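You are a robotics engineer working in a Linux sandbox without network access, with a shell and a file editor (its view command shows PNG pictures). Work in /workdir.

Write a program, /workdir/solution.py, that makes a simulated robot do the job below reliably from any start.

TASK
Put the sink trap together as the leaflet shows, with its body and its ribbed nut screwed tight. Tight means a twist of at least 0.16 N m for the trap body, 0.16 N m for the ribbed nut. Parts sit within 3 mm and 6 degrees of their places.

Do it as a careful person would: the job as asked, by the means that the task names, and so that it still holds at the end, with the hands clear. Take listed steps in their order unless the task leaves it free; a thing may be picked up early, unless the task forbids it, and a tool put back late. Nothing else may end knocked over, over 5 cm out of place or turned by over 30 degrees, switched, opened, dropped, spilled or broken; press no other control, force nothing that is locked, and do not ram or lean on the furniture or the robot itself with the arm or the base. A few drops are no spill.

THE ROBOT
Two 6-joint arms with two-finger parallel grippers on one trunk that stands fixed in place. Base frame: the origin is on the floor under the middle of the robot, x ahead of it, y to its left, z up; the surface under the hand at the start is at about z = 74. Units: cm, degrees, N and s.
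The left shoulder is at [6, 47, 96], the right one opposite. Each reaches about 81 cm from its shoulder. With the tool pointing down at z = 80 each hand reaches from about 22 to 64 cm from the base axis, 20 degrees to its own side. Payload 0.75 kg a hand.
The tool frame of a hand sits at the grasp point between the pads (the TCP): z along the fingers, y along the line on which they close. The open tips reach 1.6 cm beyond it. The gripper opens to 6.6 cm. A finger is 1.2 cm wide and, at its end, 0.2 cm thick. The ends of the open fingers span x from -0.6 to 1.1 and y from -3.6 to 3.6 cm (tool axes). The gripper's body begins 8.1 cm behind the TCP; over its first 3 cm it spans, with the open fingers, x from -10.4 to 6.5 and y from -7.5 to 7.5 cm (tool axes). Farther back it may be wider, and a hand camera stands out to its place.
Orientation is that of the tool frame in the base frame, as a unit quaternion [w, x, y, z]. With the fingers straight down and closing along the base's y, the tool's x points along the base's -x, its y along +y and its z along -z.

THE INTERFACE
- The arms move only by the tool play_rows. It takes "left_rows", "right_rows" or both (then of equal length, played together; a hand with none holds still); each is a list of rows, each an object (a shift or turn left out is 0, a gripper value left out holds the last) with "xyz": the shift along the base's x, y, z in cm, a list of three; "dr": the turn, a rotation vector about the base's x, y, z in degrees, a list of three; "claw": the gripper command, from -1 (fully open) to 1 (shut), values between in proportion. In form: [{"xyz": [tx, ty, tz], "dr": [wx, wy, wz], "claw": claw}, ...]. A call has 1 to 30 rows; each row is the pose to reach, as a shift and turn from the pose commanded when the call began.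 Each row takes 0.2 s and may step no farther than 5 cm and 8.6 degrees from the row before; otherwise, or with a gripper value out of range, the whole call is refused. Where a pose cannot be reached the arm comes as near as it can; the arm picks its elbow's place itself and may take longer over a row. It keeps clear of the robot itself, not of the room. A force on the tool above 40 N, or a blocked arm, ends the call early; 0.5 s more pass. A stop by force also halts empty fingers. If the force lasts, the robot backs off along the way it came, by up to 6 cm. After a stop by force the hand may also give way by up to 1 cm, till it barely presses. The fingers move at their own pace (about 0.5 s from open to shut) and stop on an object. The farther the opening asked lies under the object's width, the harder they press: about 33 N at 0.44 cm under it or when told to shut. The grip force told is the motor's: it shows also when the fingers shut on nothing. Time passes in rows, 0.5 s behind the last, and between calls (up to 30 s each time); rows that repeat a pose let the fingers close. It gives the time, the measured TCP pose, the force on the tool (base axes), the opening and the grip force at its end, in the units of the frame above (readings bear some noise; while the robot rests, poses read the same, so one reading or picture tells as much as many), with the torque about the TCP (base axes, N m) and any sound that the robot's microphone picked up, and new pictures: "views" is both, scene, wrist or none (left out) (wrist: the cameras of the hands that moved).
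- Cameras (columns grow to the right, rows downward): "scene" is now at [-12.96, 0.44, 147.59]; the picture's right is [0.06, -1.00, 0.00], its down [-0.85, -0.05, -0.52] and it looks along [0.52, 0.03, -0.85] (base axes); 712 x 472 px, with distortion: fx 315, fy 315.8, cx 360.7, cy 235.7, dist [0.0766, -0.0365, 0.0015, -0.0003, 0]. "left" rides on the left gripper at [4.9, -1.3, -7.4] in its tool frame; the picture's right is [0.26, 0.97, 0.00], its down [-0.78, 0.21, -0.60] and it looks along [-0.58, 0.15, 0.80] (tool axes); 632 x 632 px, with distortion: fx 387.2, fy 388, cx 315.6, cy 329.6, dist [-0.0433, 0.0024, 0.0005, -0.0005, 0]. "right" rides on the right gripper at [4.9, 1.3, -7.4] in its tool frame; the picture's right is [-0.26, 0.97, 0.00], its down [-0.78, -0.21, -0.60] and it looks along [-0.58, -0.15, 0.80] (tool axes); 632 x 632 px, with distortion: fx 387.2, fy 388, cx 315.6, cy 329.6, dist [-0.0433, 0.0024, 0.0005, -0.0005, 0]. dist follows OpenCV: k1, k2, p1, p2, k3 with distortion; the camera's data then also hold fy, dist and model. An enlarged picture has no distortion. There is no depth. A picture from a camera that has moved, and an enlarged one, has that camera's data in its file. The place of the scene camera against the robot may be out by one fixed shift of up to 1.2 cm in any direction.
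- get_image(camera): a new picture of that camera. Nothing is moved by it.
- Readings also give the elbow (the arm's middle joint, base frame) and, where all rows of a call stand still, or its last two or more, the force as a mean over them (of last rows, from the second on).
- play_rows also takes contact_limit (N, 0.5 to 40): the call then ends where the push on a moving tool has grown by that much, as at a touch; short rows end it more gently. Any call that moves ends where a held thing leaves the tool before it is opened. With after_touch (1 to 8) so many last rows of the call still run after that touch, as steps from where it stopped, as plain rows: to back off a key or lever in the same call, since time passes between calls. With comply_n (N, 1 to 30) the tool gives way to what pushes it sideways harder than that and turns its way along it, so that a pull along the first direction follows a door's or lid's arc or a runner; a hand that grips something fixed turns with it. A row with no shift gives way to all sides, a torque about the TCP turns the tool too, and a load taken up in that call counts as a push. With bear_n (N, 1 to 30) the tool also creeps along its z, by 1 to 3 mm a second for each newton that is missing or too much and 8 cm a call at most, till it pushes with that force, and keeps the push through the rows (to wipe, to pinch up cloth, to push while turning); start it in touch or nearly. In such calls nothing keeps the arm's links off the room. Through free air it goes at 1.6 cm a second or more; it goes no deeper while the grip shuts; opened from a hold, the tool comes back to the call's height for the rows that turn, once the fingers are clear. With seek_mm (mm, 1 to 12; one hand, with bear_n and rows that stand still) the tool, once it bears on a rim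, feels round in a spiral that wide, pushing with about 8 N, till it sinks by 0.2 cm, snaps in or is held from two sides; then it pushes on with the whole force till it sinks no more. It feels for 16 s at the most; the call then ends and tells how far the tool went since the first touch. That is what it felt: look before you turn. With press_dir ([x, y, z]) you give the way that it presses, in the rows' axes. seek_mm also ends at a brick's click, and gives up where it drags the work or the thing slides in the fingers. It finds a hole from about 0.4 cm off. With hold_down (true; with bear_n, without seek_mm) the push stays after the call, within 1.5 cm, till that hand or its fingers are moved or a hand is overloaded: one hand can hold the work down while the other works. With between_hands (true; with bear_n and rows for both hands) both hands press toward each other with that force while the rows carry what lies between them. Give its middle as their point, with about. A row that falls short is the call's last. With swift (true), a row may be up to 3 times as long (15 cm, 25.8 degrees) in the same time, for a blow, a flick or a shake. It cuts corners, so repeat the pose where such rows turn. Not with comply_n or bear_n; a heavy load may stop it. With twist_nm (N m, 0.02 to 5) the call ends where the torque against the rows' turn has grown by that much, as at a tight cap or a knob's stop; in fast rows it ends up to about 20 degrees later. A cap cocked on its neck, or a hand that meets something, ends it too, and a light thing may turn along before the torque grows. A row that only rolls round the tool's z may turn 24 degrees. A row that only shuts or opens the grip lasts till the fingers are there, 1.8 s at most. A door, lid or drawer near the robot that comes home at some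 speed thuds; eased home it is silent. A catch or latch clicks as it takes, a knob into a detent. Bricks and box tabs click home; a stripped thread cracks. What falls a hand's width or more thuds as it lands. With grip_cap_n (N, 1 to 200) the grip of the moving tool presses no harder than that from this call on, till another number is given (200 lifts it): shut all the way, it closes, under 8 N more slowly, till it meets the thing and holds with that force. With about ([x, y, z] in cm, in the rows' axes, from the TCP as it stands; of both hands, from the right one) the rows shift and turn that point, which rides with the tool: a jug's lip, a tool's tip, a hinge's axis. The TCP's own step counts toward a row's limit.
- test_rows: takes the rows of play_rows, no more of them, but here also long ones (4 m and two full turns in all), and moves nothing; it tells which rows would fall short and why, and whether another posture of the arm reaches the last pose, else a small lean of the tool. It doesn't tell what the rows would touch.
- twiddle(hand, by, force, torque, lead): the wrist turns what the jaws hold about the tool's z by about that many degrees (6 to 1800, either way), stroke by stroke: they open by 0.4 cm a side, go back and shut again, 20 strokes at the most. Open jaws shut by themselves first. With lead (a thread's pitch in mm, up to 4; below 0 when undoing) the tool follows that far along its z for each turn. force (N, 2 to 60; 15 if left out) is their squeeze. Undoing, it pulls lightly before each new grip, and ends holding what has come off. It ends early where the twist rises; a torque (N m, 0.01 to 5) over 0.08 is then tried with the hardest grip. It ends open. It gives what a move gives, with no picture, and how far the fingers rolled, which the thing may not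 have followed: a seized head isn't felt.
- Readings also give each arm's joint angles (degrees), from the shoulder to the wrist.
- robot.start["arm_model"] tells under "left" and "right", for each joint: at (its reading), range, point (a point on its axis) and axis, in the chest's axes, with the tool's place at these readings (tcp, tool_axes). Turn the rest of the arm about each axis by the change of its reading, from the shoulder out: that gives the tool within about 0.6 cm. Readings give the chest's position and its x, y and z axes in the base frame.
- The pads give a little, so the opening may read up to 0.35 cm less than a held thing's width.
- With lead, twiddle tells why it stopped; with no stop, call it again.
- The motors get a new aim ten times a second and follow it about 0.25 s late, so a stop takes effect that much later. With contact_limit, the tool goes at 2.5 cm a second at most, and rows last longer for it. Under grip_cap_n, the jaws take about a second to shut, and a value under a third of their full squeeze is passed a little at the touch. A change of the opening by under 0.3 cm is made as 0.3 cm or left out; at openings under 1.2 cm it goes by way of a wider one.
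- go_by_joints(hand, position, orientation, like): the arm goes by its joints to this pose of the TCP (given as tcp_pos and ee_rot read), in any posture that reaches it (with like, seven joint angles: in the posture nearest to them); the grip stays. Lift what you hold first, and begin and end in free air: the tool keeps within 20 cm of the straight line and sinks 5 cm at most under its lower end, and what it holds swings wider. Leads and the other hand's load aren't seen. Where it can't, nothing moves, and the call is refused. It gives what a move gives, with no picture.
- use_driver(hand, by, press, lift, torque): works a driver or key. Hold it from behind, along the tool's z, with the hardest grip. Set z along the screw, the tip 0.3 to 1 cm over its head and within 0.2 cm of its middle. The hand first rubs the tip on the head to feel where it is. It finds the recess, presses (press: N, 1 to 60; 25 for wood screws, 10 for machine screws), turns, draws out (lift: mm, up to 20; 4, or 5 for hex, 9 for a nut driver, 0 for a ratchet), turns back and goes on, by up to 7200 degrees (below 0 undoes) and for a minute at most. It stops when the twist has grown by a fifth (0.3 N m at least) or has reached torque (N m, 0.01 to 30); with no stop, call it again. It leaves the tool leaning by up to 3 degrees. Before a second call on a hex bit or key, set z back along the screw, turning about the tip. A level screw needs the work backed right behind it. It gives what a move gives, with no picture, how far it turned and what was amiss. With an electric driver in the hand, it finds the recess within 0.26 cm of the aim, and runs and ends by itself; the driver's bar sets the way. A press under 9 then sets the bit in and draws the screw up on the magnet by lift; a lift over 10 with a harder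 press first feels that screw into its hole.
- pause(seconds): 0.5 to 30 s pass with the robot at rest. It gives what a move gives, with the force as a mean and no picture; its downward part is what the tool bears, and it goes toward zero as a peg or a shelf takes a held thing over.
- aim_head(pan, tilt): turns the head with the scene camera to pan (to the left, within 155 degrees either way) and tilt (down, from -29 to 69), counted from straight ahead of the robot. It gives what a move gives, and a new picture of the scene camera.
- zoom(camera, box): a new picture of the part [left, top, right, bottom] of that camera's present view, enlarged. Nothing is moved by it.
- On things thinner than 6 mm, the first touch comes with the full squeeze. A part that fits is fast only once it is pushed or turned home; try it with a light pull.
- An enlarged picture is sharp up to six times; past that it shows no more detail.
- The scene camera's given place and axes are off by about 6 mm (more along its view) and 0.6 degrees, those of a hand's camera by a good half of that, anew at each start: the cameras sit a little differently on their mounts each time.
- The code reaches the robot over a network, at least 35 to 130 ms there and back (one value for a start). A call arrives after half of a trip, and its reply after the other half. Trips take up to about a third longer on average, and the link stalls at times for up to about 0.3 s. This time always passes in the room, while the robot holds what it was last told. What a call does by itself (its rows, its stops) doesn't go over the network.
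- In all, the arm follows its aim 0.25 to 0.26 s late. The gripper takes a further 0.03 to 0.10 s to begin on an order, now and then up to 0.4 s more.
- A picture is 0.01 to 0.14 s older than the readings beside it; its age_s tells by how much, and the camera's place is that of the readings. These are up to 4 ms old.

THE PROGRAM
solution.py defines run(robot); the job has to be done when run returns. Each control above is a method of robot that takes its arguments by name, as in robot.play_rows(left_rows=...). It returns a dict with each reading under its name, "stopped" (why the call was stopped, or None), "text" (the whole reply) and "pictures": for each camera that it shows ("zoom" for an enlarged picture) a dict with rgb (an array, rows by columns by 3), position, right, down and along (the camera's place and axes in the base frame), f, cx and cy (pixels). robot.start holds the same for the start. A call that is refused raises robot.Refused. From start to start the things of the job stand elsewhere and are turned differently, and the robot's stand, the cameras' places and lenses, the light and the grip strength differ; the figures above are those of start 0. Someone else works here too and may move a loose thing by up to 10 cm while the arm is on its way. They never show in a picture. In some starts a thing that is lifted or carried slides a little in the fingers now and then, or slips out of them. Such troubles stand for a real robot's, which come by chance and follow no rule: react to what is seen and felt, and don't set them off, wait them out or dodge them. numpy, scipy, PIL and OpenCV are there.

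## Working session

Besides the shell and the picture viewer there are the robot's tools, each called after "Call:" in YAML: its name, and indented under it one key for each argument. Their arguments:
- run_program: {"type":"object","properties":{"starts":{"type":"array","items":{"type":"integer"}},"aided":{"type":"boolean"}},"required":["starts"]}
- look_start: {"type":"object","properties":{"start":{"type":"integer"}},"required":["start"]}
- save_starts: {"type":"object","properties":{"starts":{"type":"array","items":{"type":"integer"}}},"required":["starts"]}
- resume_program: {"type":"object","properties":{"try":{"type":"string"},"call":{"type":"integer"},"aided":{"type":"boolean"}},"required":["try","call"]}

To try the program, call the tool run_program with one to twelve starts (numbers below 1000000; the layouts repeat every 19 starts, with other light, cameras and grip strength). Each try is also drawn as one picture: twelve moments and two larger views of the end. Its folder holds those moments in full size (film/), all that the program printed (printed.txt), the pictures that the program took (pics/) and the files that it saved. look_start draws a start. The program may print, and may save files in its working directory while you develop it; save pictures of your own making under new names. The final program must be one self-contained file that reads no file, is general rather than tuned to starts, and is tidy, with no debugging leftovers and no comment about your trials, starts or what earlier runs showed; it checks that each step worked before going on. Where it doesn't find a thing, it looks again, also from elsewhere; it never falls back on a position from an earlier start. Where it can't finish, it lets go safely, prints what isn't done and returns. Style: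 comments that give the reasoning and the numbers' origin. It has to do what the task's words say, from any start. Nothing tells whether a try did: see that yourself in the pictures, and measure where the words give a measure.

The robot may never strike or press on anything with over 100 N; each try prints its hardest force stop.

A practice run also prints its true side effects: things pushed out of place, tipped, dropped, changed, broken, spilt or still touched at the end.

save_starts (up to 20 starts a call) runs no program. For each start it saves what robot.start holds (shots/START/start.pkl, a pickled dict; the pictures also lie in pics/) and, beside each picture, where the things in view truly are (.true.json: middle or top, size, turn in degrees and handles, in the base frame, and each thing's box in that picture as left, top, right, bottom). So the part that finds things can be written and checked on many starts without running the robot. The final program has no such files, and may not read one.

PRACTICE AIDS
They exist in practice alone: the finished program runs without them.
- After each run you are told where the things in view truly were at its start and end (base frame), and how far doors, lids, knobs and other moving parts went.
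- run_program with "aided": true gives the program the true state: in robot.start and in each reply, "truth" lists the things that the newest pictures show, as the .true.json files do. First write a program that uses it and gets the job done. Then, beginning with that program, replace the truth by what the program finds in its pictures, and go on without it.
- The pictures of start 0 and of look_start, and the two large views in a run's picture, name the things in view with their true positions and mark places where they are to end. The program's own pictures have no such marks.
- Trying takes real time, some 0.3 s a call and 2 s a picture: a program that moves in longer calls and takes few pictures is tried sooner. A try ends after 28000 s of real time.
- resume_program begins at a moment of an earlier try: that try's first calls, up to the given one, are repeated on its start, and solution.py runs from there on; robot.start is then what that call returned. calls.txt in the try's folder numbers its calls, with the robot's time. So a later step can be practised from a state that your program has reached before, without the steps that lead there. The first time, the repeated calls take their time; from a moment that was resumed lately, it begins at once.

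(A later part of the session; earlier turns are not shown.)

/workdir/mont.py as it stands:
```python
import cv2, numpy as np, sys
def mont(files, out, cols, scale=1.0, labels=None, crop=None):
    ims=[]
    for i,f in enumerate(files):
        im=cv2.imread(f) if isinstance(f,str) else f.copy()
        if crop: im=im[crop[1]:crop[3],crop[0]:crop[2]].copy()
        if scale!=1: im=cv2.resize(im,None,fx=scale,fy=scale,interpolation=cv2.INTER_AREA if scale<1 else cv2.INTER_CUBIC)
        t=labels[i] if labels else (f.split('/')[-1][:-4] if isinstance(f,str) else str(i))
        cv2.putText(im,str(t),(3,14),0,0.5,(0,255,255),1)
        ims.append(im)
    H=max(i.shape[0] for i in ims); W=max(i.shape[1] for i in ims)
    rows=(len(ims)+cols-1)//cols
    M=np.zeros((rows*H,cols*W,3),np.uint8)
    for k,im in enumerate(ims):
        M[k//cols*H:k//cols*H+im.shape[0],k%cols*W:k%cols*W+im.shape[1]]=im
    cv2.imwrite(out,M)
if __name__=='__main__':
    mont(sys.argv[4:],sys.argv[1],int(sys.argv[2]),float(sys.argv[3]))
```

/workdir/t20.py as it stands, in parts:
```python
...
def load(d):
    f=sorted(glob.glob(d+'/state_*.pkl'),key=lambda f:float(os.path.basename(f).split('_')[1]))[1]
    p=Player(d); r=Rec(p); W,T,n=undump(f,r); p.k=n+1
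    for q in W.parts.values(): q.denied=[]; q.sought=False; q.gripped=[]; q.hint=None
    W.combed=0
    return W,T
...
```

View /workdir/runs/052_start103/film.png

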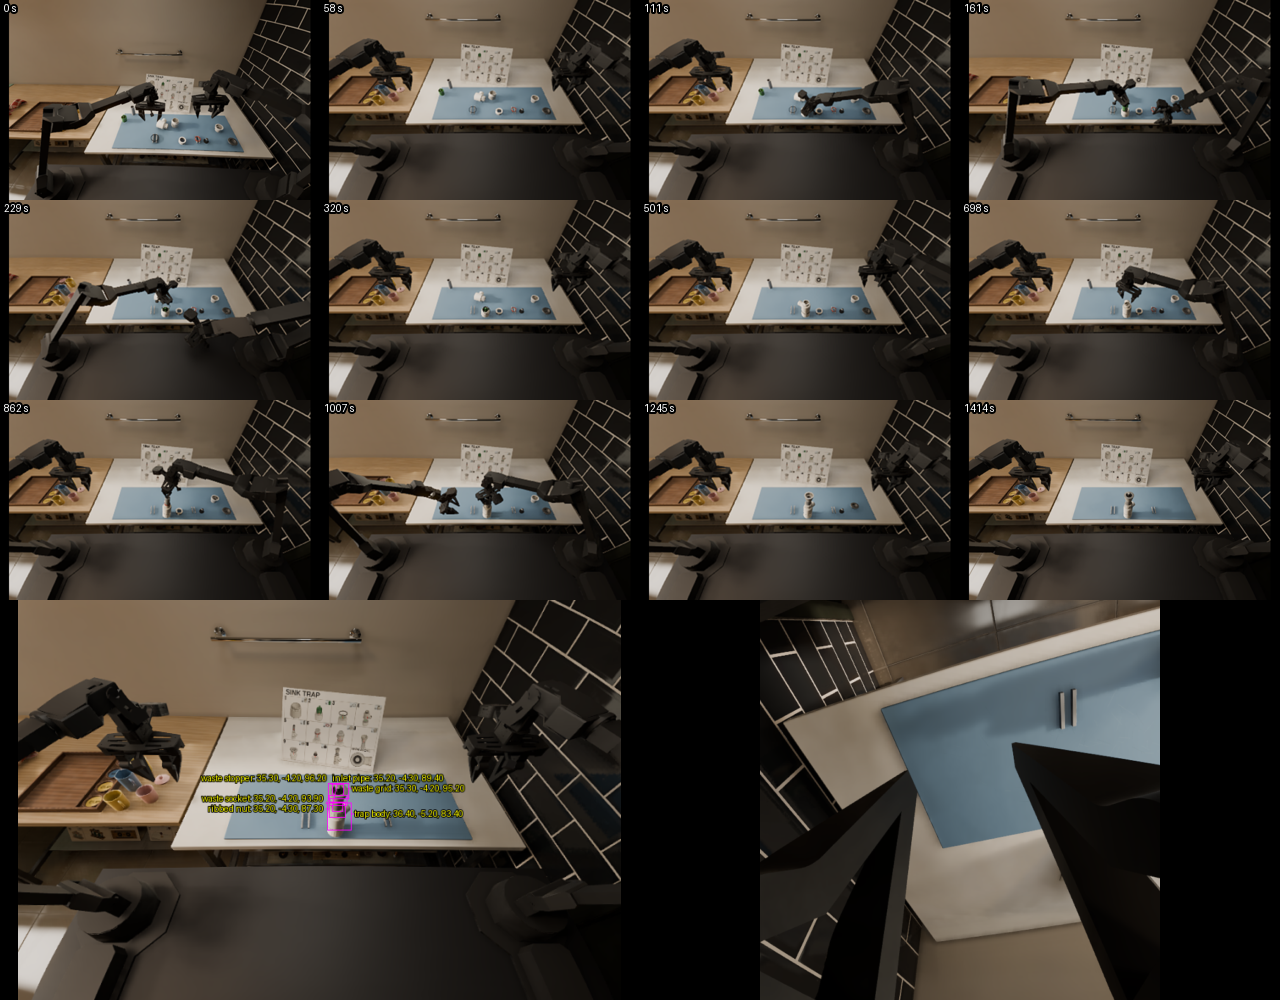

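```bash
cd /workdir; ls runs/052_start103 runs/052_start103/film | head -40; ls runs/052_start103/pics | wc -l; ls runs/052_start103/pics | head -20; head -5 runs/052_start103/calls.txt; cat pm.py; df -h /workdir | tail -1
```

```text
runs/052_start103:
calls.txt
film
film.png
pics
printed.txt
solution.py

runs/052_start103/film:
00_0s.png
01_58s.png
02_111s.png
03_161s.png
04_229s.png
05_320s.png
06_501s.png
07_698s.png
08_862s.png
09_1007s.png
10_1245s.png
11_1414s.png
456
000_left.json
000_left.png
000_right.json
000_right.png
000_scene.json
000_scene.png
001_scene.json
001_scene.png
007_scene.json
007_scene.png
008_zoom.json
008_zoom.png
009_zoom.json
009_zoom.png
010_zoom.json
010_zoom.png
011_zoom.json
011_zoom.png
015_left.json
015_left.png
1 1.2 s aim_head
2 2.0 s go_by_joints
3 6.2 s play_rows
4 6.9 s go_by_joints
5 10.0 s play_rows
# pm.py RUN a b [cols scale] : montage of the pictures of calls a..b
import sys,glob,pickle,os
from mont import mont
d=sorted(glob.glob('runs/*'+sys.argv[1]))[-1]
log=pickle.load(open(d+'/log.pkl','rb'))
fs=sorted(glob.glob(d+'/pics/*.png'),key=lambda f:int(os.path.basename(f).split('_')[0]))
fs=[f for f in fs if not os.path.basename(f).startswith('000_')]
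calls=[i for i,(n,k,c) in enumerate(log) if i and c['pictures']]
fs=fs[-len(calls):]
off=int(os.environ.get('OFF',0))
want=[]
for a in sys.argv[2].split(','):
    lo,hi=(a.split('-')*2)[:2]; want+=list(range(int(lo),int(hi)+1))
sel=[(i+off,f) for i,f in zip(calls,fs) if i+off in want]
print(len(calls),len(fs),[(i,os.path.basename(f)) for i,f in sel])
mont([f for _,f in sel],'v/m.png',int(sys.argv[3]) if len(sys.argv)>3 else 4,float(sys.argv[4]) if len(sys.argv)>4 else 0.55,labels=[i for i,_ in sel])
/dev/vda        252G   11G   72G  13% /
```

```bash
cd /workdir && cat mont.py; awk '{print $4}' runs/052_start100/calls.txt | sort | uniq -c; python3 - <<'EOF'
import json,glob
f=sorted(glob.glob('/workdir/runs/052_start100/pics/*.json'))
print(len(f)); print(open(f[40]).read())
EOF
grep -n "get_image\|zoom" runs/052_start100/calls.txt | awk '{printf "%s:%s ", $2, substr($4,1,1)}' | head -c 3000
```

```text
import cv2, numpy as np, sys
def mont(files, out, cols, scale=1.0, labels=None, crop=None):
    ims=[]
    for i,f in enumerate(files):
        im=cv2.imread(f) if isinstance(f,str) else f.copy()
        if crop: im=im[crop[1]:crop[3],crop[0]:crop[2]].copy()
        if scale!=1: im=cv2.resize(im,None,fx=scale,fy=scale,interpolation=cv2.INTER_AREA if scale<1 else cv2.INTER_CUBIC)
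        t=labels[i] if labels else (f.split('/')[-1][:-4] if isinstance(f,str) else str(i))
        cv2.putText(im,str(t),(3,14),0,0.5,(0,255,255),1)
        ims.append(im)
    H=max(i.shape[0] for i in ims); W=max(i.shape[1] for i in ims)
    rows=(len(ims)+cols-1)//cols
    M=np.zeros((rows*H,cols*W,3),np.uint8)
    for k,im in enumerate(ims):
        M[k//cols*H:k//cols*H+im.shape[0],k%cols*W:k%cols*W+im.shape[1]]=im
    cv2.imwrite(out,M)
if __name__=='__main__':
    mont(sys.argv[4:],sys.argv[1],int(sys.argv[2]),float(sys.argv[3]))
      1 aim_head
      9 get_image
     14 go_by_joints
    467 play_rows
    183 zoom
196
{"position": [26.92, -5.76, 93.88], "right": [-0.7357, 0.6727, 0.0791], "down": [0.3983, 0.3352, 0.8538], "along": [0.5478, 0.6597, -0.5146], "f": 584.3, "cx": 327.7, "cy": 523.1, "age_s": 0.039}
9.0:g 9.1:z 9.1:z 9.2:z 9.3:z 44.3:g 47.5:g 52.7:g 61.0:g 64.6:g 69.6:g 73.3:g 73.4:z 73.5:z 73.6:z 73.6:z 74.5:z 74.6:z 74.7:z 74.8:z 83.7:z 86.8:z 99.6:z 104.2:z 120.5:g 128.7:z 128.8:z 128.9:z 129.0:z 130.1:z 130.2:z 130.3:z 130.3:z 138.1:z 140.7:z 150.7:z 159.4:z 159.4:z 166.0:z 166.1:z 184.1:z 184.2:z 194.4:z 194.5:z 194.5:z 194.6:z 202.3:z 204.8:z 213.4:z 221.7:z 221.8:z 224.6:z 224.7:z 236.3:z 236.4:z 240.0:z 240.1:z 245.3:z 245.4:z 261.2:z 261.3:z 274.1:z 274.2:z 274.2:z 274.3:z 285.2:z 288.4:z 301.3:z 317.0:z 317.1:z 323.9:z 324.0:z 333.5:z 333.6:z 352.3:z 352.3:z 352.4:z 352.5:z 367.2:z 367.2:z 395.5:z 395.5:z 438.6:z 438.7:z 481.8:z 481.9:z 526.8:z 526.9:z 527.6:z 527.6:z 546.7:z 546.8:z 546.9:z 547.0:z 558.3:z 561.5:z 574.3:z 591.0:z 591.1:z 598.0:z 598.0:z 613.4:z 613.5:z 624.4:z 624.4:z 624.5:z 624.6:z 631.5:z 634.2:z 642.8:z 654.0:z 654.0:z 657.1:z 657.2:z 667.6:z 667.7:z 670.0:z 670.0:z 673.1:z 673.2:z 690.3:z 690.4:z 694.8:z 694.9:z 705.2:z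 705.3:z 705.4:z 705.4:z 716.5:z 719.0:z 729.1:z 744.5:z 744.6:z 751.3:z 751.4:z 772.0:z 772.1:z 783.6:z 783.7:z 783.7:z 783.8:z 802.8:z 802.9:z 830.9:z 831.0:z 874.5:z 874.6:z 918.4:z 918.5:z 962.8:z 962.9:z 963.5:z 963.6:z 982.2:z 982.2:z 982.3:z 982.4:z 989.8:z 992.4:z 1001.0:z 1011.6:z 1011.7:z 1018.4:z 1018.4:z 1033.3:z 1033.4:z 1045.0:z 1045.1:z 1045.1:z 1045.2:z 1052.1:z 1054.8:z 1063.4:z 1075.7:z 1075.8:z 1084.0:z 1084.1:z 1096.2:z 1096.3:z 1108.9:z 1108.9:z 1109.0:z 1109.1:z 1121.5:z 1124.0:z 1132.7:z 1147.8:z 1147.9:z 1154.6:z 1154.7:z 1168.4:z 1168.5:z 
```

```bash
cd /workdir && cat > chk.py <<'EOF'
# chk.py BATCH first last : for each run, the last close-up before each survey
import sys,glob,json,os,cv2,numpy as np
rows=[]
for d in sorted(glob.glob('runs/%s_start*'%sys.argv[1]))[int(sys.argv[2]):int(sys.argv[3])]:
    fs=sorted(glob.glob(d+'/pics/*.png'),key=lambda f:int(os.path.basename(f).split('_')[0]))
    sc=[json.load(open(f[:-3]+'json'))['position'][2]>140 and 'zoom' in f for f in fs]
    idx=[i-1 for i in range(1,len(fs)-3) if all(sc[i:i+4]) and not sc[i-1] and 'zoom' in fs[i-1]]+[len(fs)-1]
    ims=[cv2.resize(cv2.imread(fs[i]),(150,150),interpolation=cv2.INTER_AREA) for i in idx][-14:]
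    cv2.putText(ims[0],d.split('start')[1],(3,14),0,0.5,(0,255,255),1)
    rows.append(np.hstack(ims+[np.zeros((150,150,3),np.uint8)]*(14-len(ims))))
cv2.imwrite('v/m.png',np.vstack(rows))
EOF
python3 chk.py 052 0 12
```

```text
(no output)
```

View /workdir/v/m.png

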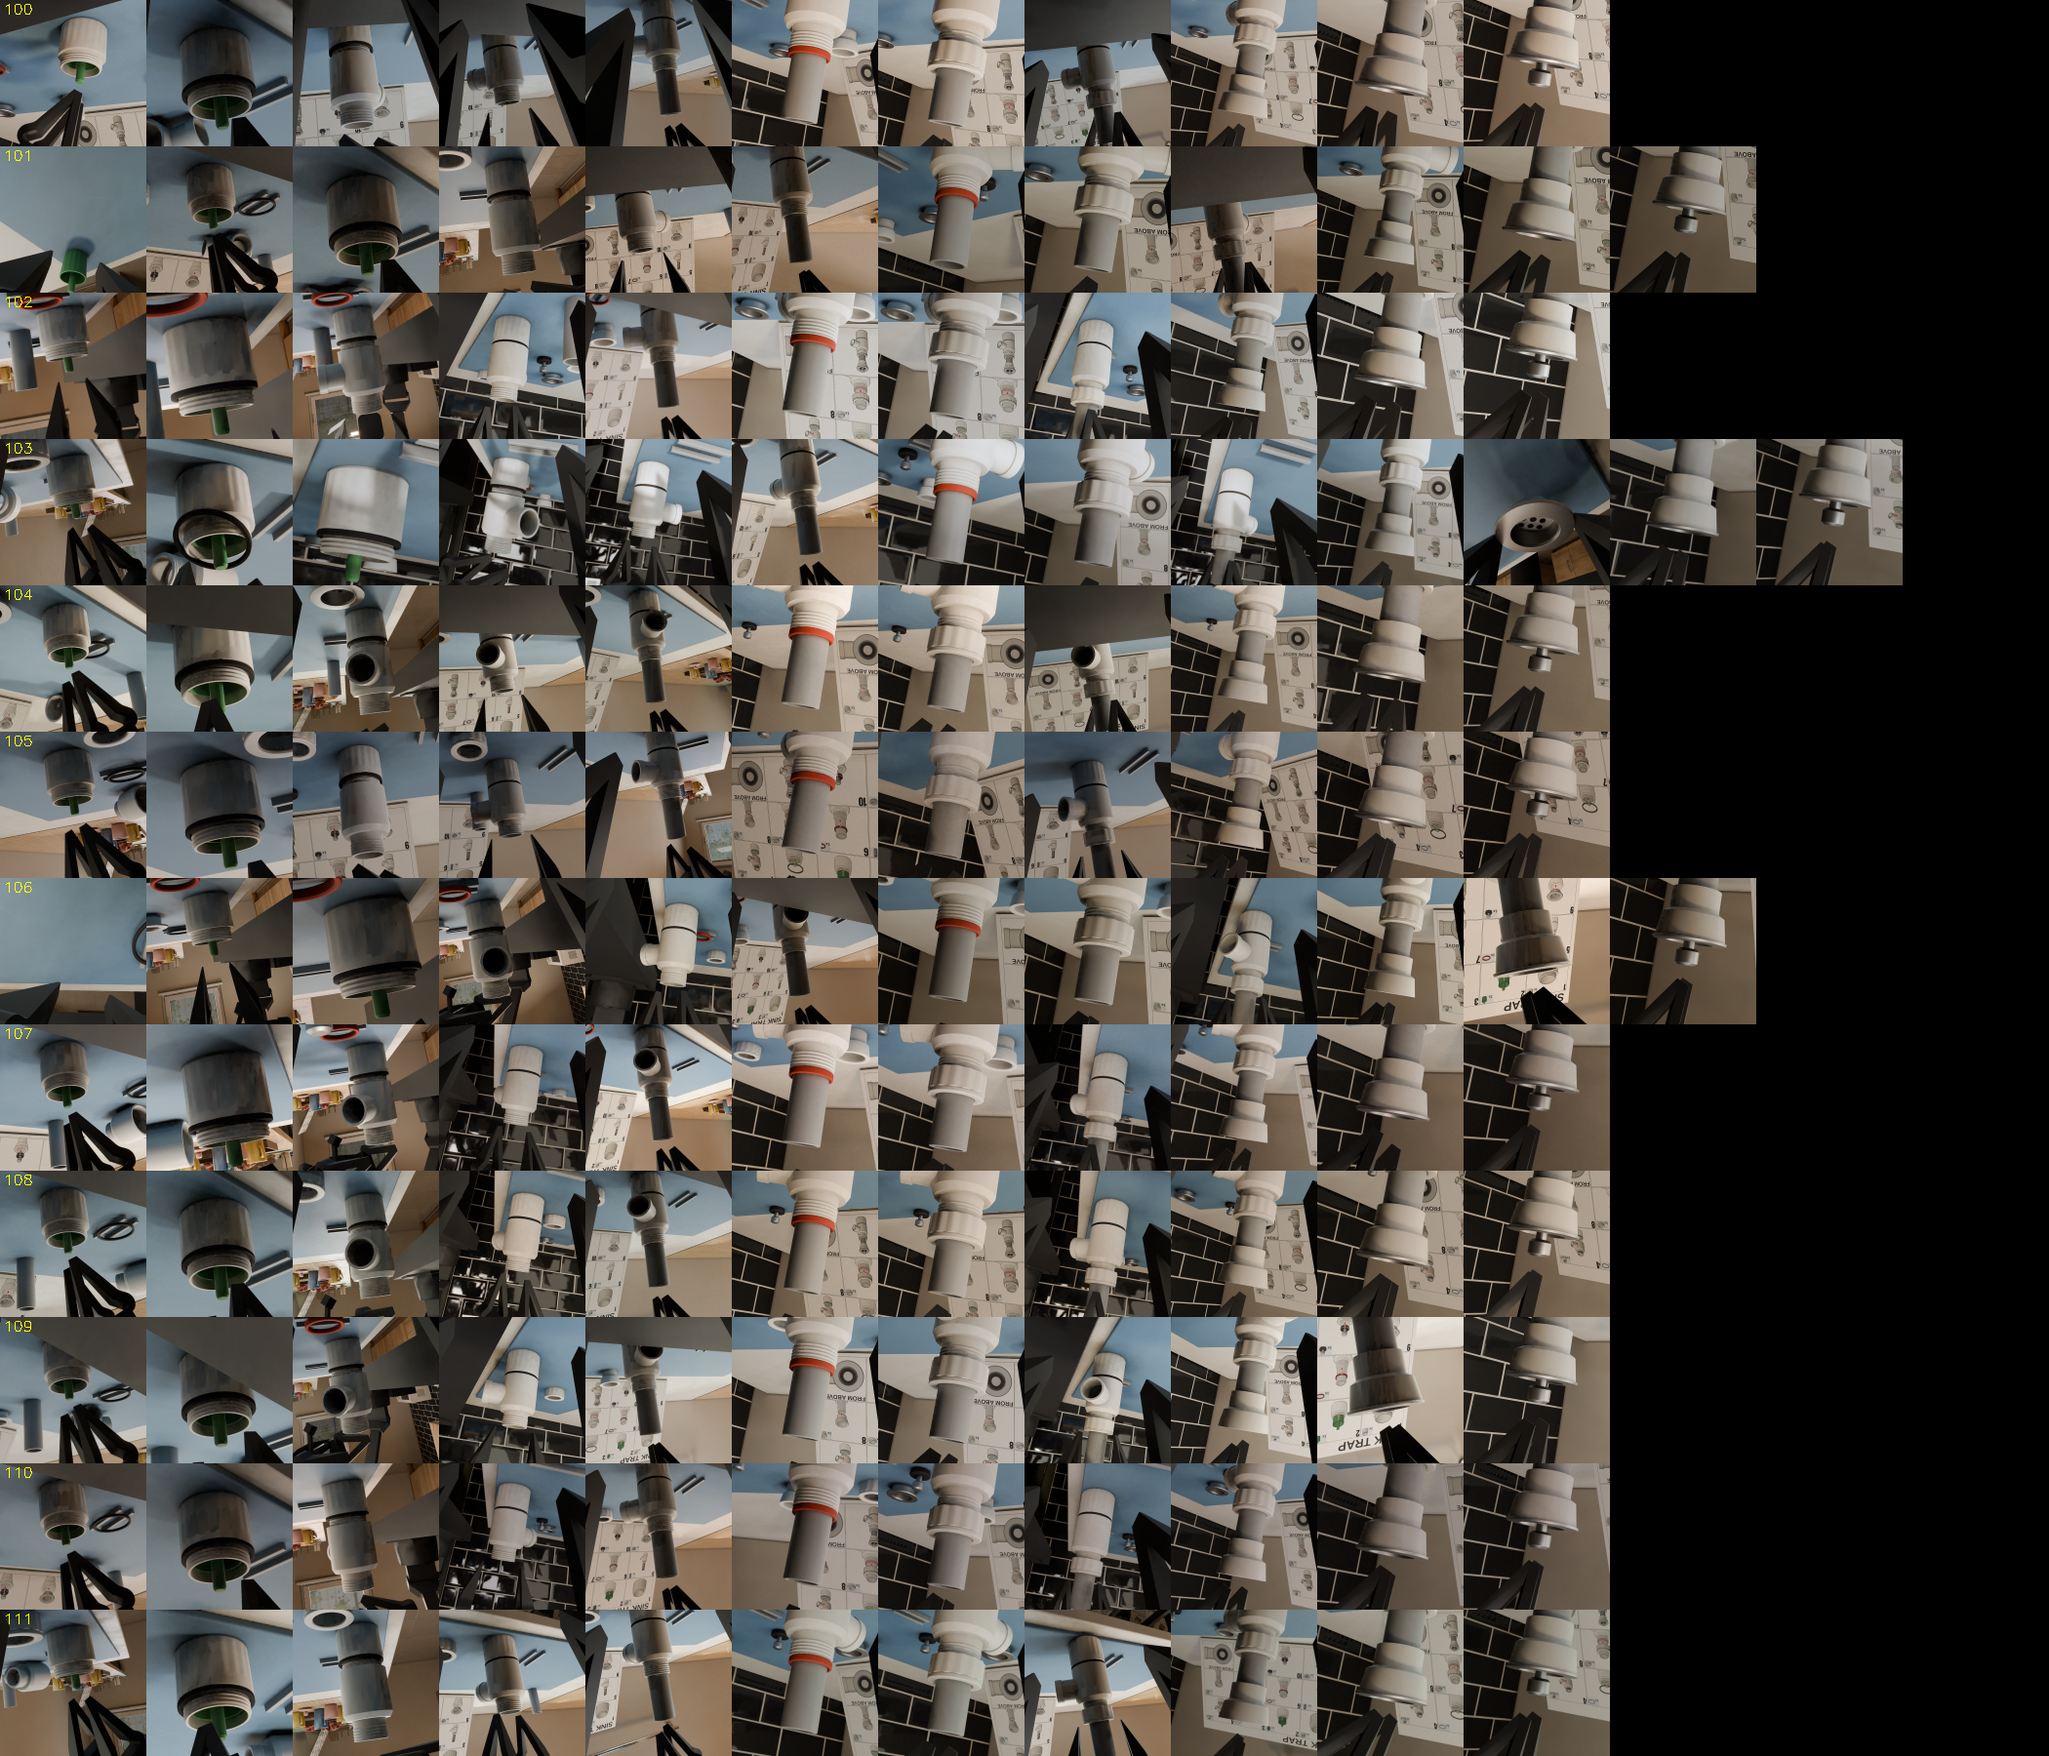

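Call:
run_program:
  starts: [112,113,114,115,116,117,118,119,120,121,122,123]

```text
start 112: the program ran to its end; ended at 1267 s after 671 calls; force stops 0; side effects: none; picture: runs/053_start112/film.png
truly, at the start (base frame, cm): dirt basket middle [49.2, 38.2, 78.2], turned 81.0 degrees; trap seal middle [29.5, 16.5, 75.8], turned -90.0 degrees; inlet pipe middle [37.1, 35.7, 79.0], turned 60.0 degrees; pipe washer middle [29.5, -13.5, 75.9], turned -90.0 degrees; waste socket middle [28.7, -7.2, 76.8], turned 8.0 degrees; waste grid middle [40.9, -18.1, 75.7], turned 150.0 degrees; waste stopper middle [41.9, -32.5, 76.4], turned 41.0 degrees; trap body middle [41.2, 20.7, 77.4], turned -33.0 degrees; ribbed nut middle [29.3, -32.8, 75.9], turned 65.0 degrees; trap bowl middle [42.0, 1.5, 77.6], turned -90.0 degrees; prep board middle [38.0, 1.5, 74.8], turned -90.0 degrees; leaflet middle [67.8, 9.0, 87.3], turned -91.0 degrees
truly, at the end (base frame, cm): dirt basket middle [25.2, 5.4, 78.6], turned -115.0 degrees; inlet pipe middle [25.2, 5.6, 89.4], turned 99.0 degrees; waste socket middle [25.2, 5.5, 93.9], turned -129.0 degrees; waste grid middle [25.2, 5.5, 95.2], turned 39.0 degrees; waste stopper middle [25.2, 5.5, 96.2], turned -66.0 degrees; trap body middle [24.3, 6.6, 83.4], turned 131.0 degrees; ribbed nut middle [25.2, 5.5, 87.3], turned -85.0 degrees; trap bowl middle [25.2, 5.5, 77.6], turned -155.0 degrees
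The trap is together; the twists read 0.42 N m at the body, 0.33 N m at the nut.

start 113: the program ran to its end; ended at 1287 s after 717 calls; force stops 0; side effects: none; picture: runs/053_start113/film.png
truly, at the start (base frame, cm): dirt basket middle [39.2, 34.9, 78.2], turned -110.0 degrees; trap seal middle [34.5, 11.5, 75.8], turned -90.0 degrees; inlet pipe middle [38.9, 2.1, 79.0], turned -39.0 degrees; pipe washer middle [34.5, -18.5, 75.9], turned -90.0 degrees; waste socket middle [45.3, 10.1, 76.8], turned -109.0 degrees; waste grid middle [50.2, -40.5, 75.7], turned -171.0 degrees; waste stopper middle [36.9, -34.7, 76.4], turned -89.0 degrees; trap body middle [44.0, 22.2, 77.4], turned 13.0 degrees; ribbed nut middle [47.5, -21.4, 75.9], turned 7.0 degrees; trap bowl middle [47.0, -3.5, 77.6], turned -90.0 degrees; prep board middle [43.0, -3.5, 74.8], turned -90.0 degrees; leaflet middle [73.3, 4.1, 87.3], turned -85.0 degrees
truly, at the end (base frame, cm): dirt basket middle [29.8, -6.5, 78.6], turned -170.0 degrees; inlet pipe middle [29.8, -6.5, 89.4], turned -118.0 degrees; waste socket middle [29.8, -6.5, 93.9], turned -144.0 degrees; waste grid middle [29.7, -6.6, 95.2], turned 81.0 degrees; waste stopper middle [29.8, -6.5, 96.2], turned 159.0 degrees; trap body middle [29.3, -7.8, 83.4], turned -109.0 degrees; ribbed nut middle [29.8, -6.5, 87.3], turned -43.0 degrees; trap bowl middle [29.8, -6.5, 77.6], turned 118.0 degrees
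The trap is together; the twists read 0.32 N m at the body, 0.34 N m at the nut.

start 114: the program ran to its end; ended at 1204 s after 656 calls; force stops 0; side effects: none; picture: runs/053_start114/film.png
truly, at the start (base frame, cm): dirt basket middle [37.0, 23.5, 78.2], turned -110.0 degrees; trap seal middle [29.5, 11.5, 75.8], turned -90.0 degrees; inlet pipe middle [50.6, 2.9, 79.0], turned 33.0 degrees; pipe washer middle [29.5, -18.5, 75.9], turned -90.0 degrees; waste socket middle [49.8, -4.6, 76.8], turned 69.0 degrees; waste grid middle [39.1, -20.7, 75.7], turned 122.0 degrees; waste stopper middle [40.8, -41.9, 76.4], turned 60.0 degrees; trap body middle [37.2, 7.7, 77.4], turned -85.0 degrees; ribbed nut middle [48.6, -31.0, 75.9], turned 177.0 degrees; trap bowl middle [42.0, -3.5, 77.6], turned -90.0 degrees; prep board middle [38.0, -3.5, 74.8], turned -90.0 degrees; leaflet middle [67.9, 5.2, 87.3], turned -92.0 degrees
truly, at the end (base frame, cm): inlet pipe middle [24.7, -3.4, 89.4], turned -48.0 degrees; pipe washer middle [24.8, -3.4, 87.7], turned -139.0 degrees; waste socket middle [24.7, -3.4, 93.9], turned 102.0 degrees; waste grid middle [24.6, -3.4, 95.2], turned -62.0 degrees; waste stopper middle [24.7, -3.4, 96.2], turned -85.0 degrees; trap body middle [23.3, -3.2, 83.4], turned 170.0 degrees; ribbed nut middle [24.7, -3.4, 87.3], turned -61.0 degrees
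The trap is together; the twists read 0.46 N m at the body, 0.46 N m at the nut.

start 115: the program ran to its end; ended at 1315 s after 756 calls; force stops 0; side effects: none; picture: runs/053_start115/film.png
truly, at the start (base frame, cm): dirt basket middle [45.5, 9.1, 78.2], turned 125.0 degrees; trap seal middle [29.5, 16.5, 75.8], turned -90.0 degrees; inlet pipe middle [51.0, 40.2, 79.0], turned 58.0 degrees; pipe washer middle [29.5, -13.5, 75.9], turned -90.0 degrees; waste socket middle [52.3, -27.9, 76.8], turned -42.0 degrees; waste grid middle [30.1, 0.6, 75.7], turned -37.0 degrees; waste stopper middle [30.3, -20.6, 76.4], turned 95.0 degrees; trap body middle [49.1, 17.2, 77.4], turned 6.0 degrees; ribbed nut middle [28.4, -29.5, 75.9], turned 14.0 degrees; trap bowl middle [42.0, 1.5, 77.6], turned -90.0 degrees; prep board middle [38.0, 1.5, 74.8], turned -90.0 degrees; leaflet middle [68.3, 0.2, 87.3], turned -98.0 degrees
truly, at the end (base frame, cm): trap seal middle [39.2, -4.3, 79.2], turned -163.0 degrees; inlet pipe middle [39.2, -4.3, 89.4], turned -52.0 degrees; pipe washer middle [39.2, -4.3, 87.7], turned -166.0 degrees; waste socket middle [39.1, -4.3, 93.9], turned -14.0 degrees; waste grid middle [39.1, -4.4, 95.2], turned -12.0 degrees; waste stopper middle [39.1, -4.4, 96.2], turned -44.0 degrees; trap body middle [40.4, -5.1, 83.4], turned -32.0 degrees; ribbed nut middle [39.2, -4.3, 87.3], turned 112.0 degrees
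To fit the body: the body isn't in its place.
The trap is together; the twists read 0.33 N m at the body, 0.36 N m at the nut.

start 116: the program ran to its end; ended at 1244 s after 699 calls; force stops 0; side effects: none; picture: runs/053_start116/film.png
truly, at the start (base frame, cm): dirt basket middle [39.8, 22.8, 78.2], turned 151.0 degrees; trap seal middle [34.5, 6.5, 75.8], turned -90.0 degrees; inlet pipe middle [56.2, -3.0, 79.0], turned -78.0 degrees; pipe washer middle [34.5, -23.5, 75.9], turned -90.0 degrees; waste socket middle [42.4, -47.5, 76.8], turned -65.0 degrees; waste grid middle [55.4, -38.7, 75.7], turned 102.0 degrees; waste stopper middle [35.2, -14.9, 76.4], turned -168.0 degrees; trap body middle [56.4, 21.6, 77.4], turned -147.0 degrees; ribbed nut middle [43.8, -38.8, 75.9], turned 164.0 degrees; trap bowl middle [47.0, -8.5, 77.6], turned -90.0 degrees; prep board middle [43.0, -8.5, 74.8], turned -90.0 degrees
truly, at the end (base frame, cm): trap seal middle [30.1, -5.6, 79.2], turned 172.0 degrees; inlet pipe middle [30.2, -5.5, 89.4], turned -104.0 degrees; pipe washer middle [30.2, -5.5, 87.7], turned -101.0 degrees; waste socket middle [30.2, -5.5, 93.9], turned 135.0 degrees; waste grid middle [30.1, -5.5, 95.2], turned 136.0 degrees; waste stopper middle [30.2, -5.5, 96.2], turned 61.0 degrees; trap body middle [28.8, -5.7, 83.4], turned -173.0 degrees; ribbed nut middle [30.2, -5.6, 87.3], turned -55.0 degrees; trap bowl middle [30.2, -5.6, 77.6], turned -142.0 degrees
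To fit the nut: the nut isn't where it was.
The trap is together; the twists read 0.34 N m at the body, 0.32 N m at the nut.

start 117: the program ran to its end; ended at 1197 s after 678 calls; force stops 0; side effects: none; picture: runs/053_start117/film.png
truly, at the start (base frame, cm): dirt basket middle [52.8, 3.8, 78.2], turned 10.0 degrees; trap seal middle [34.5, 6.5, 75.8], turned -90.0 degrees; inlet pipe middle [55.8, 28.4, 79.0], turned 153.0 degrees; pipe washer middle [34.5, -23.5, 75.9], turned -90.0 degrees; waste socket middle [34.8, -5.7, 76.8], turned -177.0 degrees; waste grid middle [33.0, -43.3, 75.7], turned 95.0 degrees; waste stopper middle [49.0, -22.6, 76.4], turned 29.0 degrees; trap body middle [38.0, 25.7, 77.4], turned -127.0 degrees; ribbed nut middle [55.4, -15.5, 75.9], turned -80.0 degrees; trap bowl middle [47.0, -8.5, 77.6], turned -90.0 degrees; prep board middle [43.0, -8.5, 74.8], turned -90.0 degrees
truly, at the end (base frame, cm): dirt basket middle [42.1, 5.9, 78.6], turned -63.0 degrees; inlet pipe middle [42.1, 6.0, 89.4], turned 95.0 degrees; waste socket middle [42.1, 6.0, 93.9], turned -162.0 degrees; waste grid middle [42.1, 6.0, 95.2], turned -71.0 degrees; waste stopper middle [42.1, 6.1, 96.2], turned 146.0 degrees; trap body middle [43.5, 6.0, 83.4], turned -1.0 degrees; ribbed nut middle [42.1, 6.0, 87.3], turned -95.0 degrees
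The trap is together; the twists read 0.36 N m at the body, 0.39 N m at the nut.

start 118: the program ran to its end; ended at 1264 s after 698 calls; force stops 0; side effects: none; picture: runs/053_start118/film.png
truly, at the start (base frame, cm): dirt basket middle [37.0, 33.3, 78.2], turned -107.0 degrees; trap seal middle [34.5, 16.5, 75.8], turned -90.0 degrees; inlet pipe middle [43.1, 10.2, 79.0], turned -158.0 degrees; pipe washer middle [34.5, -13.5, 75.9], turned -90.0 degrees; waste socket middle [51.7, -26.4, 76.8], turned 171.0 degrees; waste grid middle [34.0, 1.4, 75.7], turned 83.0 degrees; waste stopper middle [53.9, -8.9, 76.4], turned -10.0 degrees; trap body middle [56.1, 31.9, 77.4], turned 51.0 degrees; ribbed nut middle [44.0, -41.9, 75.8], turned -58.0 degrees; trap bowl middle [47.0, 1.5, 77.6], turned -90.0 degrees; prep board middle [43.0, 1.5, 74.8], turned -90.0 degrees
truly, at the end (base frame, cm): dirt basket middle [41.7, -6.0, 78.6], turned -60.0 degrees; trap seal middle [41.7, -6.0, 79.2], turned -7.0 degrees; inlet pipe middle [41.7, -5.9, 89.4], turned 146.0 degrees; waste socket middle [41.7, -6.0, 93.9], turned -172.0 degrees; waste grid middle [41.7, -6.0, 95.2], turned 102.0 degrees; waste stopper middle [41.7, -6.0, 96.2], turned -51.0 degrees; trap body middle [42.5, -7.2, 83.4], turned -57.0 degrees; ribbed nut middle [41.7, -6.0, 87.3], turned 28.0 degrees
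The trap is together; the twists read 0.38 N m at the body, 0.36 N m at the nut.

start 119: the program ran to its end; ended at 1155 s after 659 calls; force stops 0; side effects: none; picture: runs/053_start119/film.png
truly, at the start (base frame, cm): dirt basket middle [39.8, -5.7, 78.2], turned 165.0 degrees; trap seal middle [34.5, 11.5, 75.8], turned -90.0 degrees; inlet pipe middle [51.8, 37.6, 79.0], turned -52.0 degrees; pipe washer middle [34.5, -18.5, 75.9], turned -90.0 degrees; waste socket middle [52.5, -14.7, 76.8], turned 33.0 degrees; waste grid middle [52.8, -33.8, 75.7], turned -158.0 degrees; waste stopper middle [37.7, -37.0, 76.4], turned -56.0 degrees; trap body middle [46.8, 9.8, 77.4], turned 162.0 degrees; ribbed nut middle [32.3, -25.6, 75.9], turned 16.0 degrees; trap bowl middle [47.0, -3.5, 77.6], turned -90.0 degrees; prep board middle [43.0, -3.5, 74.8], turned -90.0 degrees
truly, at the end (base frame, cm): inlet pipe middle [30.3, 2.1, 89.4], turned 85.0 degrees; waste socket middle [30.3, 2.1, 93.9], turned 50.0 degrees; waste grid middle [30.3, 2.1, 95.2], turned -109.0 degrees; waste stopper middle [30.3, 2.1, 96.2], turned -158.0 degrees; trap body middle [31.0, 0.9, 83.4], turned -58.0 degrees; ribbed nut middle [30.3, 2.1, 87.3], turned -176.0 degrees
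The trap is together; the twists read 0.33 N m at the body, 0.36 N m at the nut.

start 120: the program ran to its end; ended at 2010 s after 1127 calls; force stops 0; side effects: none; picture: runs/053_start120/film.png
truly, at the start (base frame, cm): dirt basket middle [38.4, 33.5, 78.2], turned 126.0 degrees; trap seal middle [34.5, 16.5, 75.8], turned -90.0 degrees; inlet pipe middle [56.0, 38.6, 79.0], turned -144.0 degrees; pipe washer middle [34.5, -13.5, 75.9], turned -90.0 degrees; waste socket middle [50.5, -36.9, 76.8], turned -131.0 degrees; waste grid middle [51.5, -22.0, 75.7], turned 137.0 degrees; waste stopper middle [47.1, -5.8, 76.4], turned 10.0 degrees; trap body middle [48.4, 21.4, 77.4], turned -71.0 degrees; ribbed nut middle [38.2, -2.2, 75.9], turned -168.0 degrees; trap bowl middle [47.0, 1.5, 77.6], turned -90.0 degrees; prep board middle [43.0, 1.5, 74.8], turned -90.0 degrees; leaflet middle [72.3, 9.1, 87.3], turned -93.0 degrees
truly, at the end (base frame, cm): trap seal middle [29.5, 7.2, 79.2], turned 161.0 degrees; inlet pipe middle [29.6, 7.2, 89.4], turned 123.0 degrees; waste socket middle [29.5, 7.2, 93.9], turned 80.0 degrees; waste grid middle [33.0, 3.7, 76.9], turned -154.0 degrees; waste stopper middle [29.6, 7.1, 95.6], turned 29.0 degrees; trap body middle [31.0, 6.9, 83.4], turned -11.0 degrees; ribbed nut middle [29.6, 7.2, 87.3], turned 143.0 degrees; trap bowl middle [29.6, 7.2, 77.6], turned -174.0 degrees
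To fit the grid: the right arm was stopped (stopped in row 16 (right hand): the held thing left the tool; the commanded pose is now the measured one).
To fit the grid: the stopper isn't in its place.
To fit the stopper: the stopper isn't in its place.
To fit the stopper: the stopper isn't in its place.
To fit the stopper: the stopper isn't in its place.
To fit the stopper: the stopper isn't in its place.
To fit the stopper: the stopper isn't in its place.
To fit the stopper: the stopper isn't in its place.
To fit the stopper: the stopper isn't in its place.
To fit the stopper: the stopper isn't in its place.
Not done: fit the stopper.

start 121: the program ran to its end; ended at 1360 s after 723 calls; force stops 0; side effects: none; picture: runs/053_start121/film.png
truly, at the start (base frame, cm): dirt basket middle [42.5, 31.5, 78.2], turned -172.0 degrees; trap seal middle [29.5, 16.5, 75.8], turned -90.0 degrees; inlet pipe middle [31.1, 6.2, 79.0], turned -109.0 degrees; pipe washer middle [29.5, -13.5, 75.9], turned -90.0 degrees; waste socket middle [41.6, -7.5, 76.8], turned -117.0 degrees; waste grid middle [46.1, -27.4, 75.7], turned -132.0 degrees; waste stopper middle [34.8, -24.7, 76.4], turned -126.0 degrees; trap body middle [51.2, 38.6, 77.4], turned 83.0 degrees; ribbed nut middle [30.3, -39.1, 75.9], turned 147.0 degrees; trap bowl middle [42.0, 1.5, 77.6], turned -90.0 degrees; prep board middle [38.0, 1.5, 74.8], turned -90.0 degrees; leaflet middle [66.5, -8.0, 87.3], turned -92.0 degrees
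truly, at the end (base frame, cm): trap seal middle [25.8, -4.7, 79.2], turned -147.0 degrees; inlet pipe middle [25.8, -4.8, 89.4], turned 13.0 degrees; pipe washer middle [25.8, -4.8, 87.7], turned -123.0 degrees; waste socket middle [25.9, -4.8, 93.9], turned -100.0 degrees; waste grid middle [25.8, -4.8, 95.2], turned 112.0 degrees; waste stopper middle [25.9, -4.8, 96.2], turned 115.0 degrees; trap body middle [26.2, -6.1, 83.4], turned -73.0 degrees; ribbed nut middle [25.8, -4.8, 87.3], turned 46.0 degrees
To fit the basket: the basket isn't where it was.
The trap is together; the twists read 0.46 N m at the body, 0.32 N m at the nut.

start 122: the program ran to its end; ended at 1195 s after 669 calls; force stops 0; side effects: none; picture: runs/053_start122/film.png
truly, at the start (base frame, cm): dirt basket middle [55.6, 32.2, 78.2], turned -7.0 degrees; trap seal middle [39.5, 6.5, 75.8], turned -90.0 degrees; inlet pipe middle [63.1, 26.5, 79.0], turned -12.0 degrees; pipe washer middle [39.5, -23.5, 75.9], turned -90.0 degrees; waste socket middle [48.3, -40.4, 76.8], turned -122.0 degrees; waste grid middle [38.1, -46.3, 75.7], turned 115.0 degrees; waste stopper middle [38.3, -29.0, 76.4], turned 114.0 degrees; trap body middle [50.8, 0.7, 77.4], turned -22.0 degrees; ribbed nut middle [37.6, -12.6, 75.9], turned -58.0 degrees; prep board middle [48.0, -8.5, 74.8], turned -90.0 degrees; trap bowl middle [52.0, -8.5, 77.6], turned -90.0 degrees
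truly, at the end (base frame, cm): dirt basket middle [33.2, -4.9, 78.6], turned 143.0 degrees; inlet pipe middle [33.1, -4.9, 89.4], turned -122.0 degrees; waste socket middle [33.1, -4.9, 93.9], turned 145.0 degrees; waste grid middle [33.1, -4.9, 95.2], turned 26.0 degrees; waste stopper middle [33.1, -4.9, 96.2], turned 22.0 degrees; trap body middle [34.3, -4.1, 83.4], turned 31.0 degrees; ribbed nut middle [33.1, -4.9, 87.3], turned -142.0 degrees
The trap is together; the twists read 0.42 N m at the body, 0.26 N m at the nut.

start 123: the program ran to its end; ended at 1242 s after 689 calls; force stops 0; side effects: none; picture: runs/053_start123/film.png
truly, at the start (base frame, cm): dirt basket middle [48.1, 4.7, 78.2], turned -178.0 degrees; trap seal middle [34.5, 11.5, 75.8], turned -90.0 degrees; inlet pipe middle [37.4, 29.5, 79.0], turned -52.0 degrees; pipe washer middle [34.5, -18.5, 75.9], turned -90.0 degrees; waste socket middle [32.7, -36.1, 76.8], turned -147.0 degrees; waste grid middle [34.9, -7.6, 75.7], turned -120.0 degrees; waste stopper middle [57.3, -32.6, 76.4], turned -66.0 degrees; trap body middle [54.3, 29.3, 77.4], turned 180.0 degrees; ribbed nut middle [31.6, -27.5, 75.9], turned -34.0 degrees; trap bowl middle [47.0, -3.5, 77.6], turned -90.0 degrees; prep board middle [43.0, -3.5, 74.8], turned -90.0 degrees
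truly, at the end (base frame, cm): trap seal middle [29.8, 4.1, 79.2], turned 122.0 degrees; inlet pipe middle [29.8, 4.0, 89.4], turned -3.0 degrees; pipe washer middle [29.8, 4.0, 87.7], turned -133.0 degrees; waste socket middle [29.8, 4.0, 93.9], turned 112.0 degrees; waste grid middle [29.8, 3.9, 95.2], turned 123.0 degrees; waste stopper middle [29.8, 3.9, 96.2], turned -17.0 degrees; trap body middle [29.0, 5.2, 83.4], turned 122.0 degrees; ribbed nut middle [29.7, 4.0, 87.3], turned 85.0 degrees
To fit the nut: the nut isn't where it was.
The trap is together; the twists read 0.34 N m at the body, 0.34 N m at the nut.
```

```bash
cd /workdir; cat > pt.py <<'EOF'
# pt.py RUN t0 t1 [cols scale]: montage of the pictures of a clean run between two robot times
import sys,glob,os
from mont import mont
d=sorted(glob.glob('runs/*'+sys.argv[1]))[-1]
calls=[l.split() for l in open(d+'/calls.txt')]
calls=[c for c in calls if c[3] in('zoom','get_image','aim_head')]
fs=sorted([f for f in glob.glob(d+'/pics/*.png') if not os.path.basename(f).startswith('000_')],key=lambda f:int(os.path.basename(f).split('_')[0]))
assert len(fs)==len(calls),(len(fs),len(calls))
sel=[(c,f) for c,f in zip(calls,fs) if float(sys.argv[2])<=float(c[1])<=float(sys.argv[3])]
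print([(c[0],c[1],os.path.basename(f)) for c,f in sel])
mont([f for _,f in sel],'v/m.png',int(sys.argv[4]) if len(sys.argv)>4 else 5,float(sys.argv[5]) if len(sys.argv)>5 else 0.5,labels=[c[0]+' '+c[1] for c,_ in sel])
EOF
python3 pt.py 053_start120 1060 1200 6 0.45
```

```text
[('586', '1074.6', '637_zoom.png'), ('587', '1074.7', '638_zoom.png'), ('594', '1084.3', '645_zoom.png'), ('595', '1084.4', '646_zoom.png'), ('606', '1099.3', '657_zoom.png'), ('607', '1099.5', '658_zoom.png'), ('611', '1113.1', '663_zoom.png'), ('612', '1113.2', '664_zoom.png'), ('613', '1113.3', '665_zoom.png'), ('614', '1113.5', '666_zoom.png'), ('617', '1120.4', '669_zoom.png'), ('619', '1123.1', '671_zoom.png'), ('627', '1133.3', '679_zoom.png'), ('636', '1149.9', '688_zoom.png'), ('637', '1150.0', '689_zoom.png'), ('638', '1150.2', '690_zoom.png'), ('639', '1150.2', '691_zoom.png'), ('642', '1163.5', '695_left.png'), ('643', '1163.9', '696_right.png'), ('644', '1164.2', '697_zoom.png'), ('645', '1164.3', '698_zoom.png'), ('650', '1183.9', '703_zoom.png'), ('652', '1186.6', '705_zoom.png'), ('659', '1195.5', '712_zoom.png')]
```

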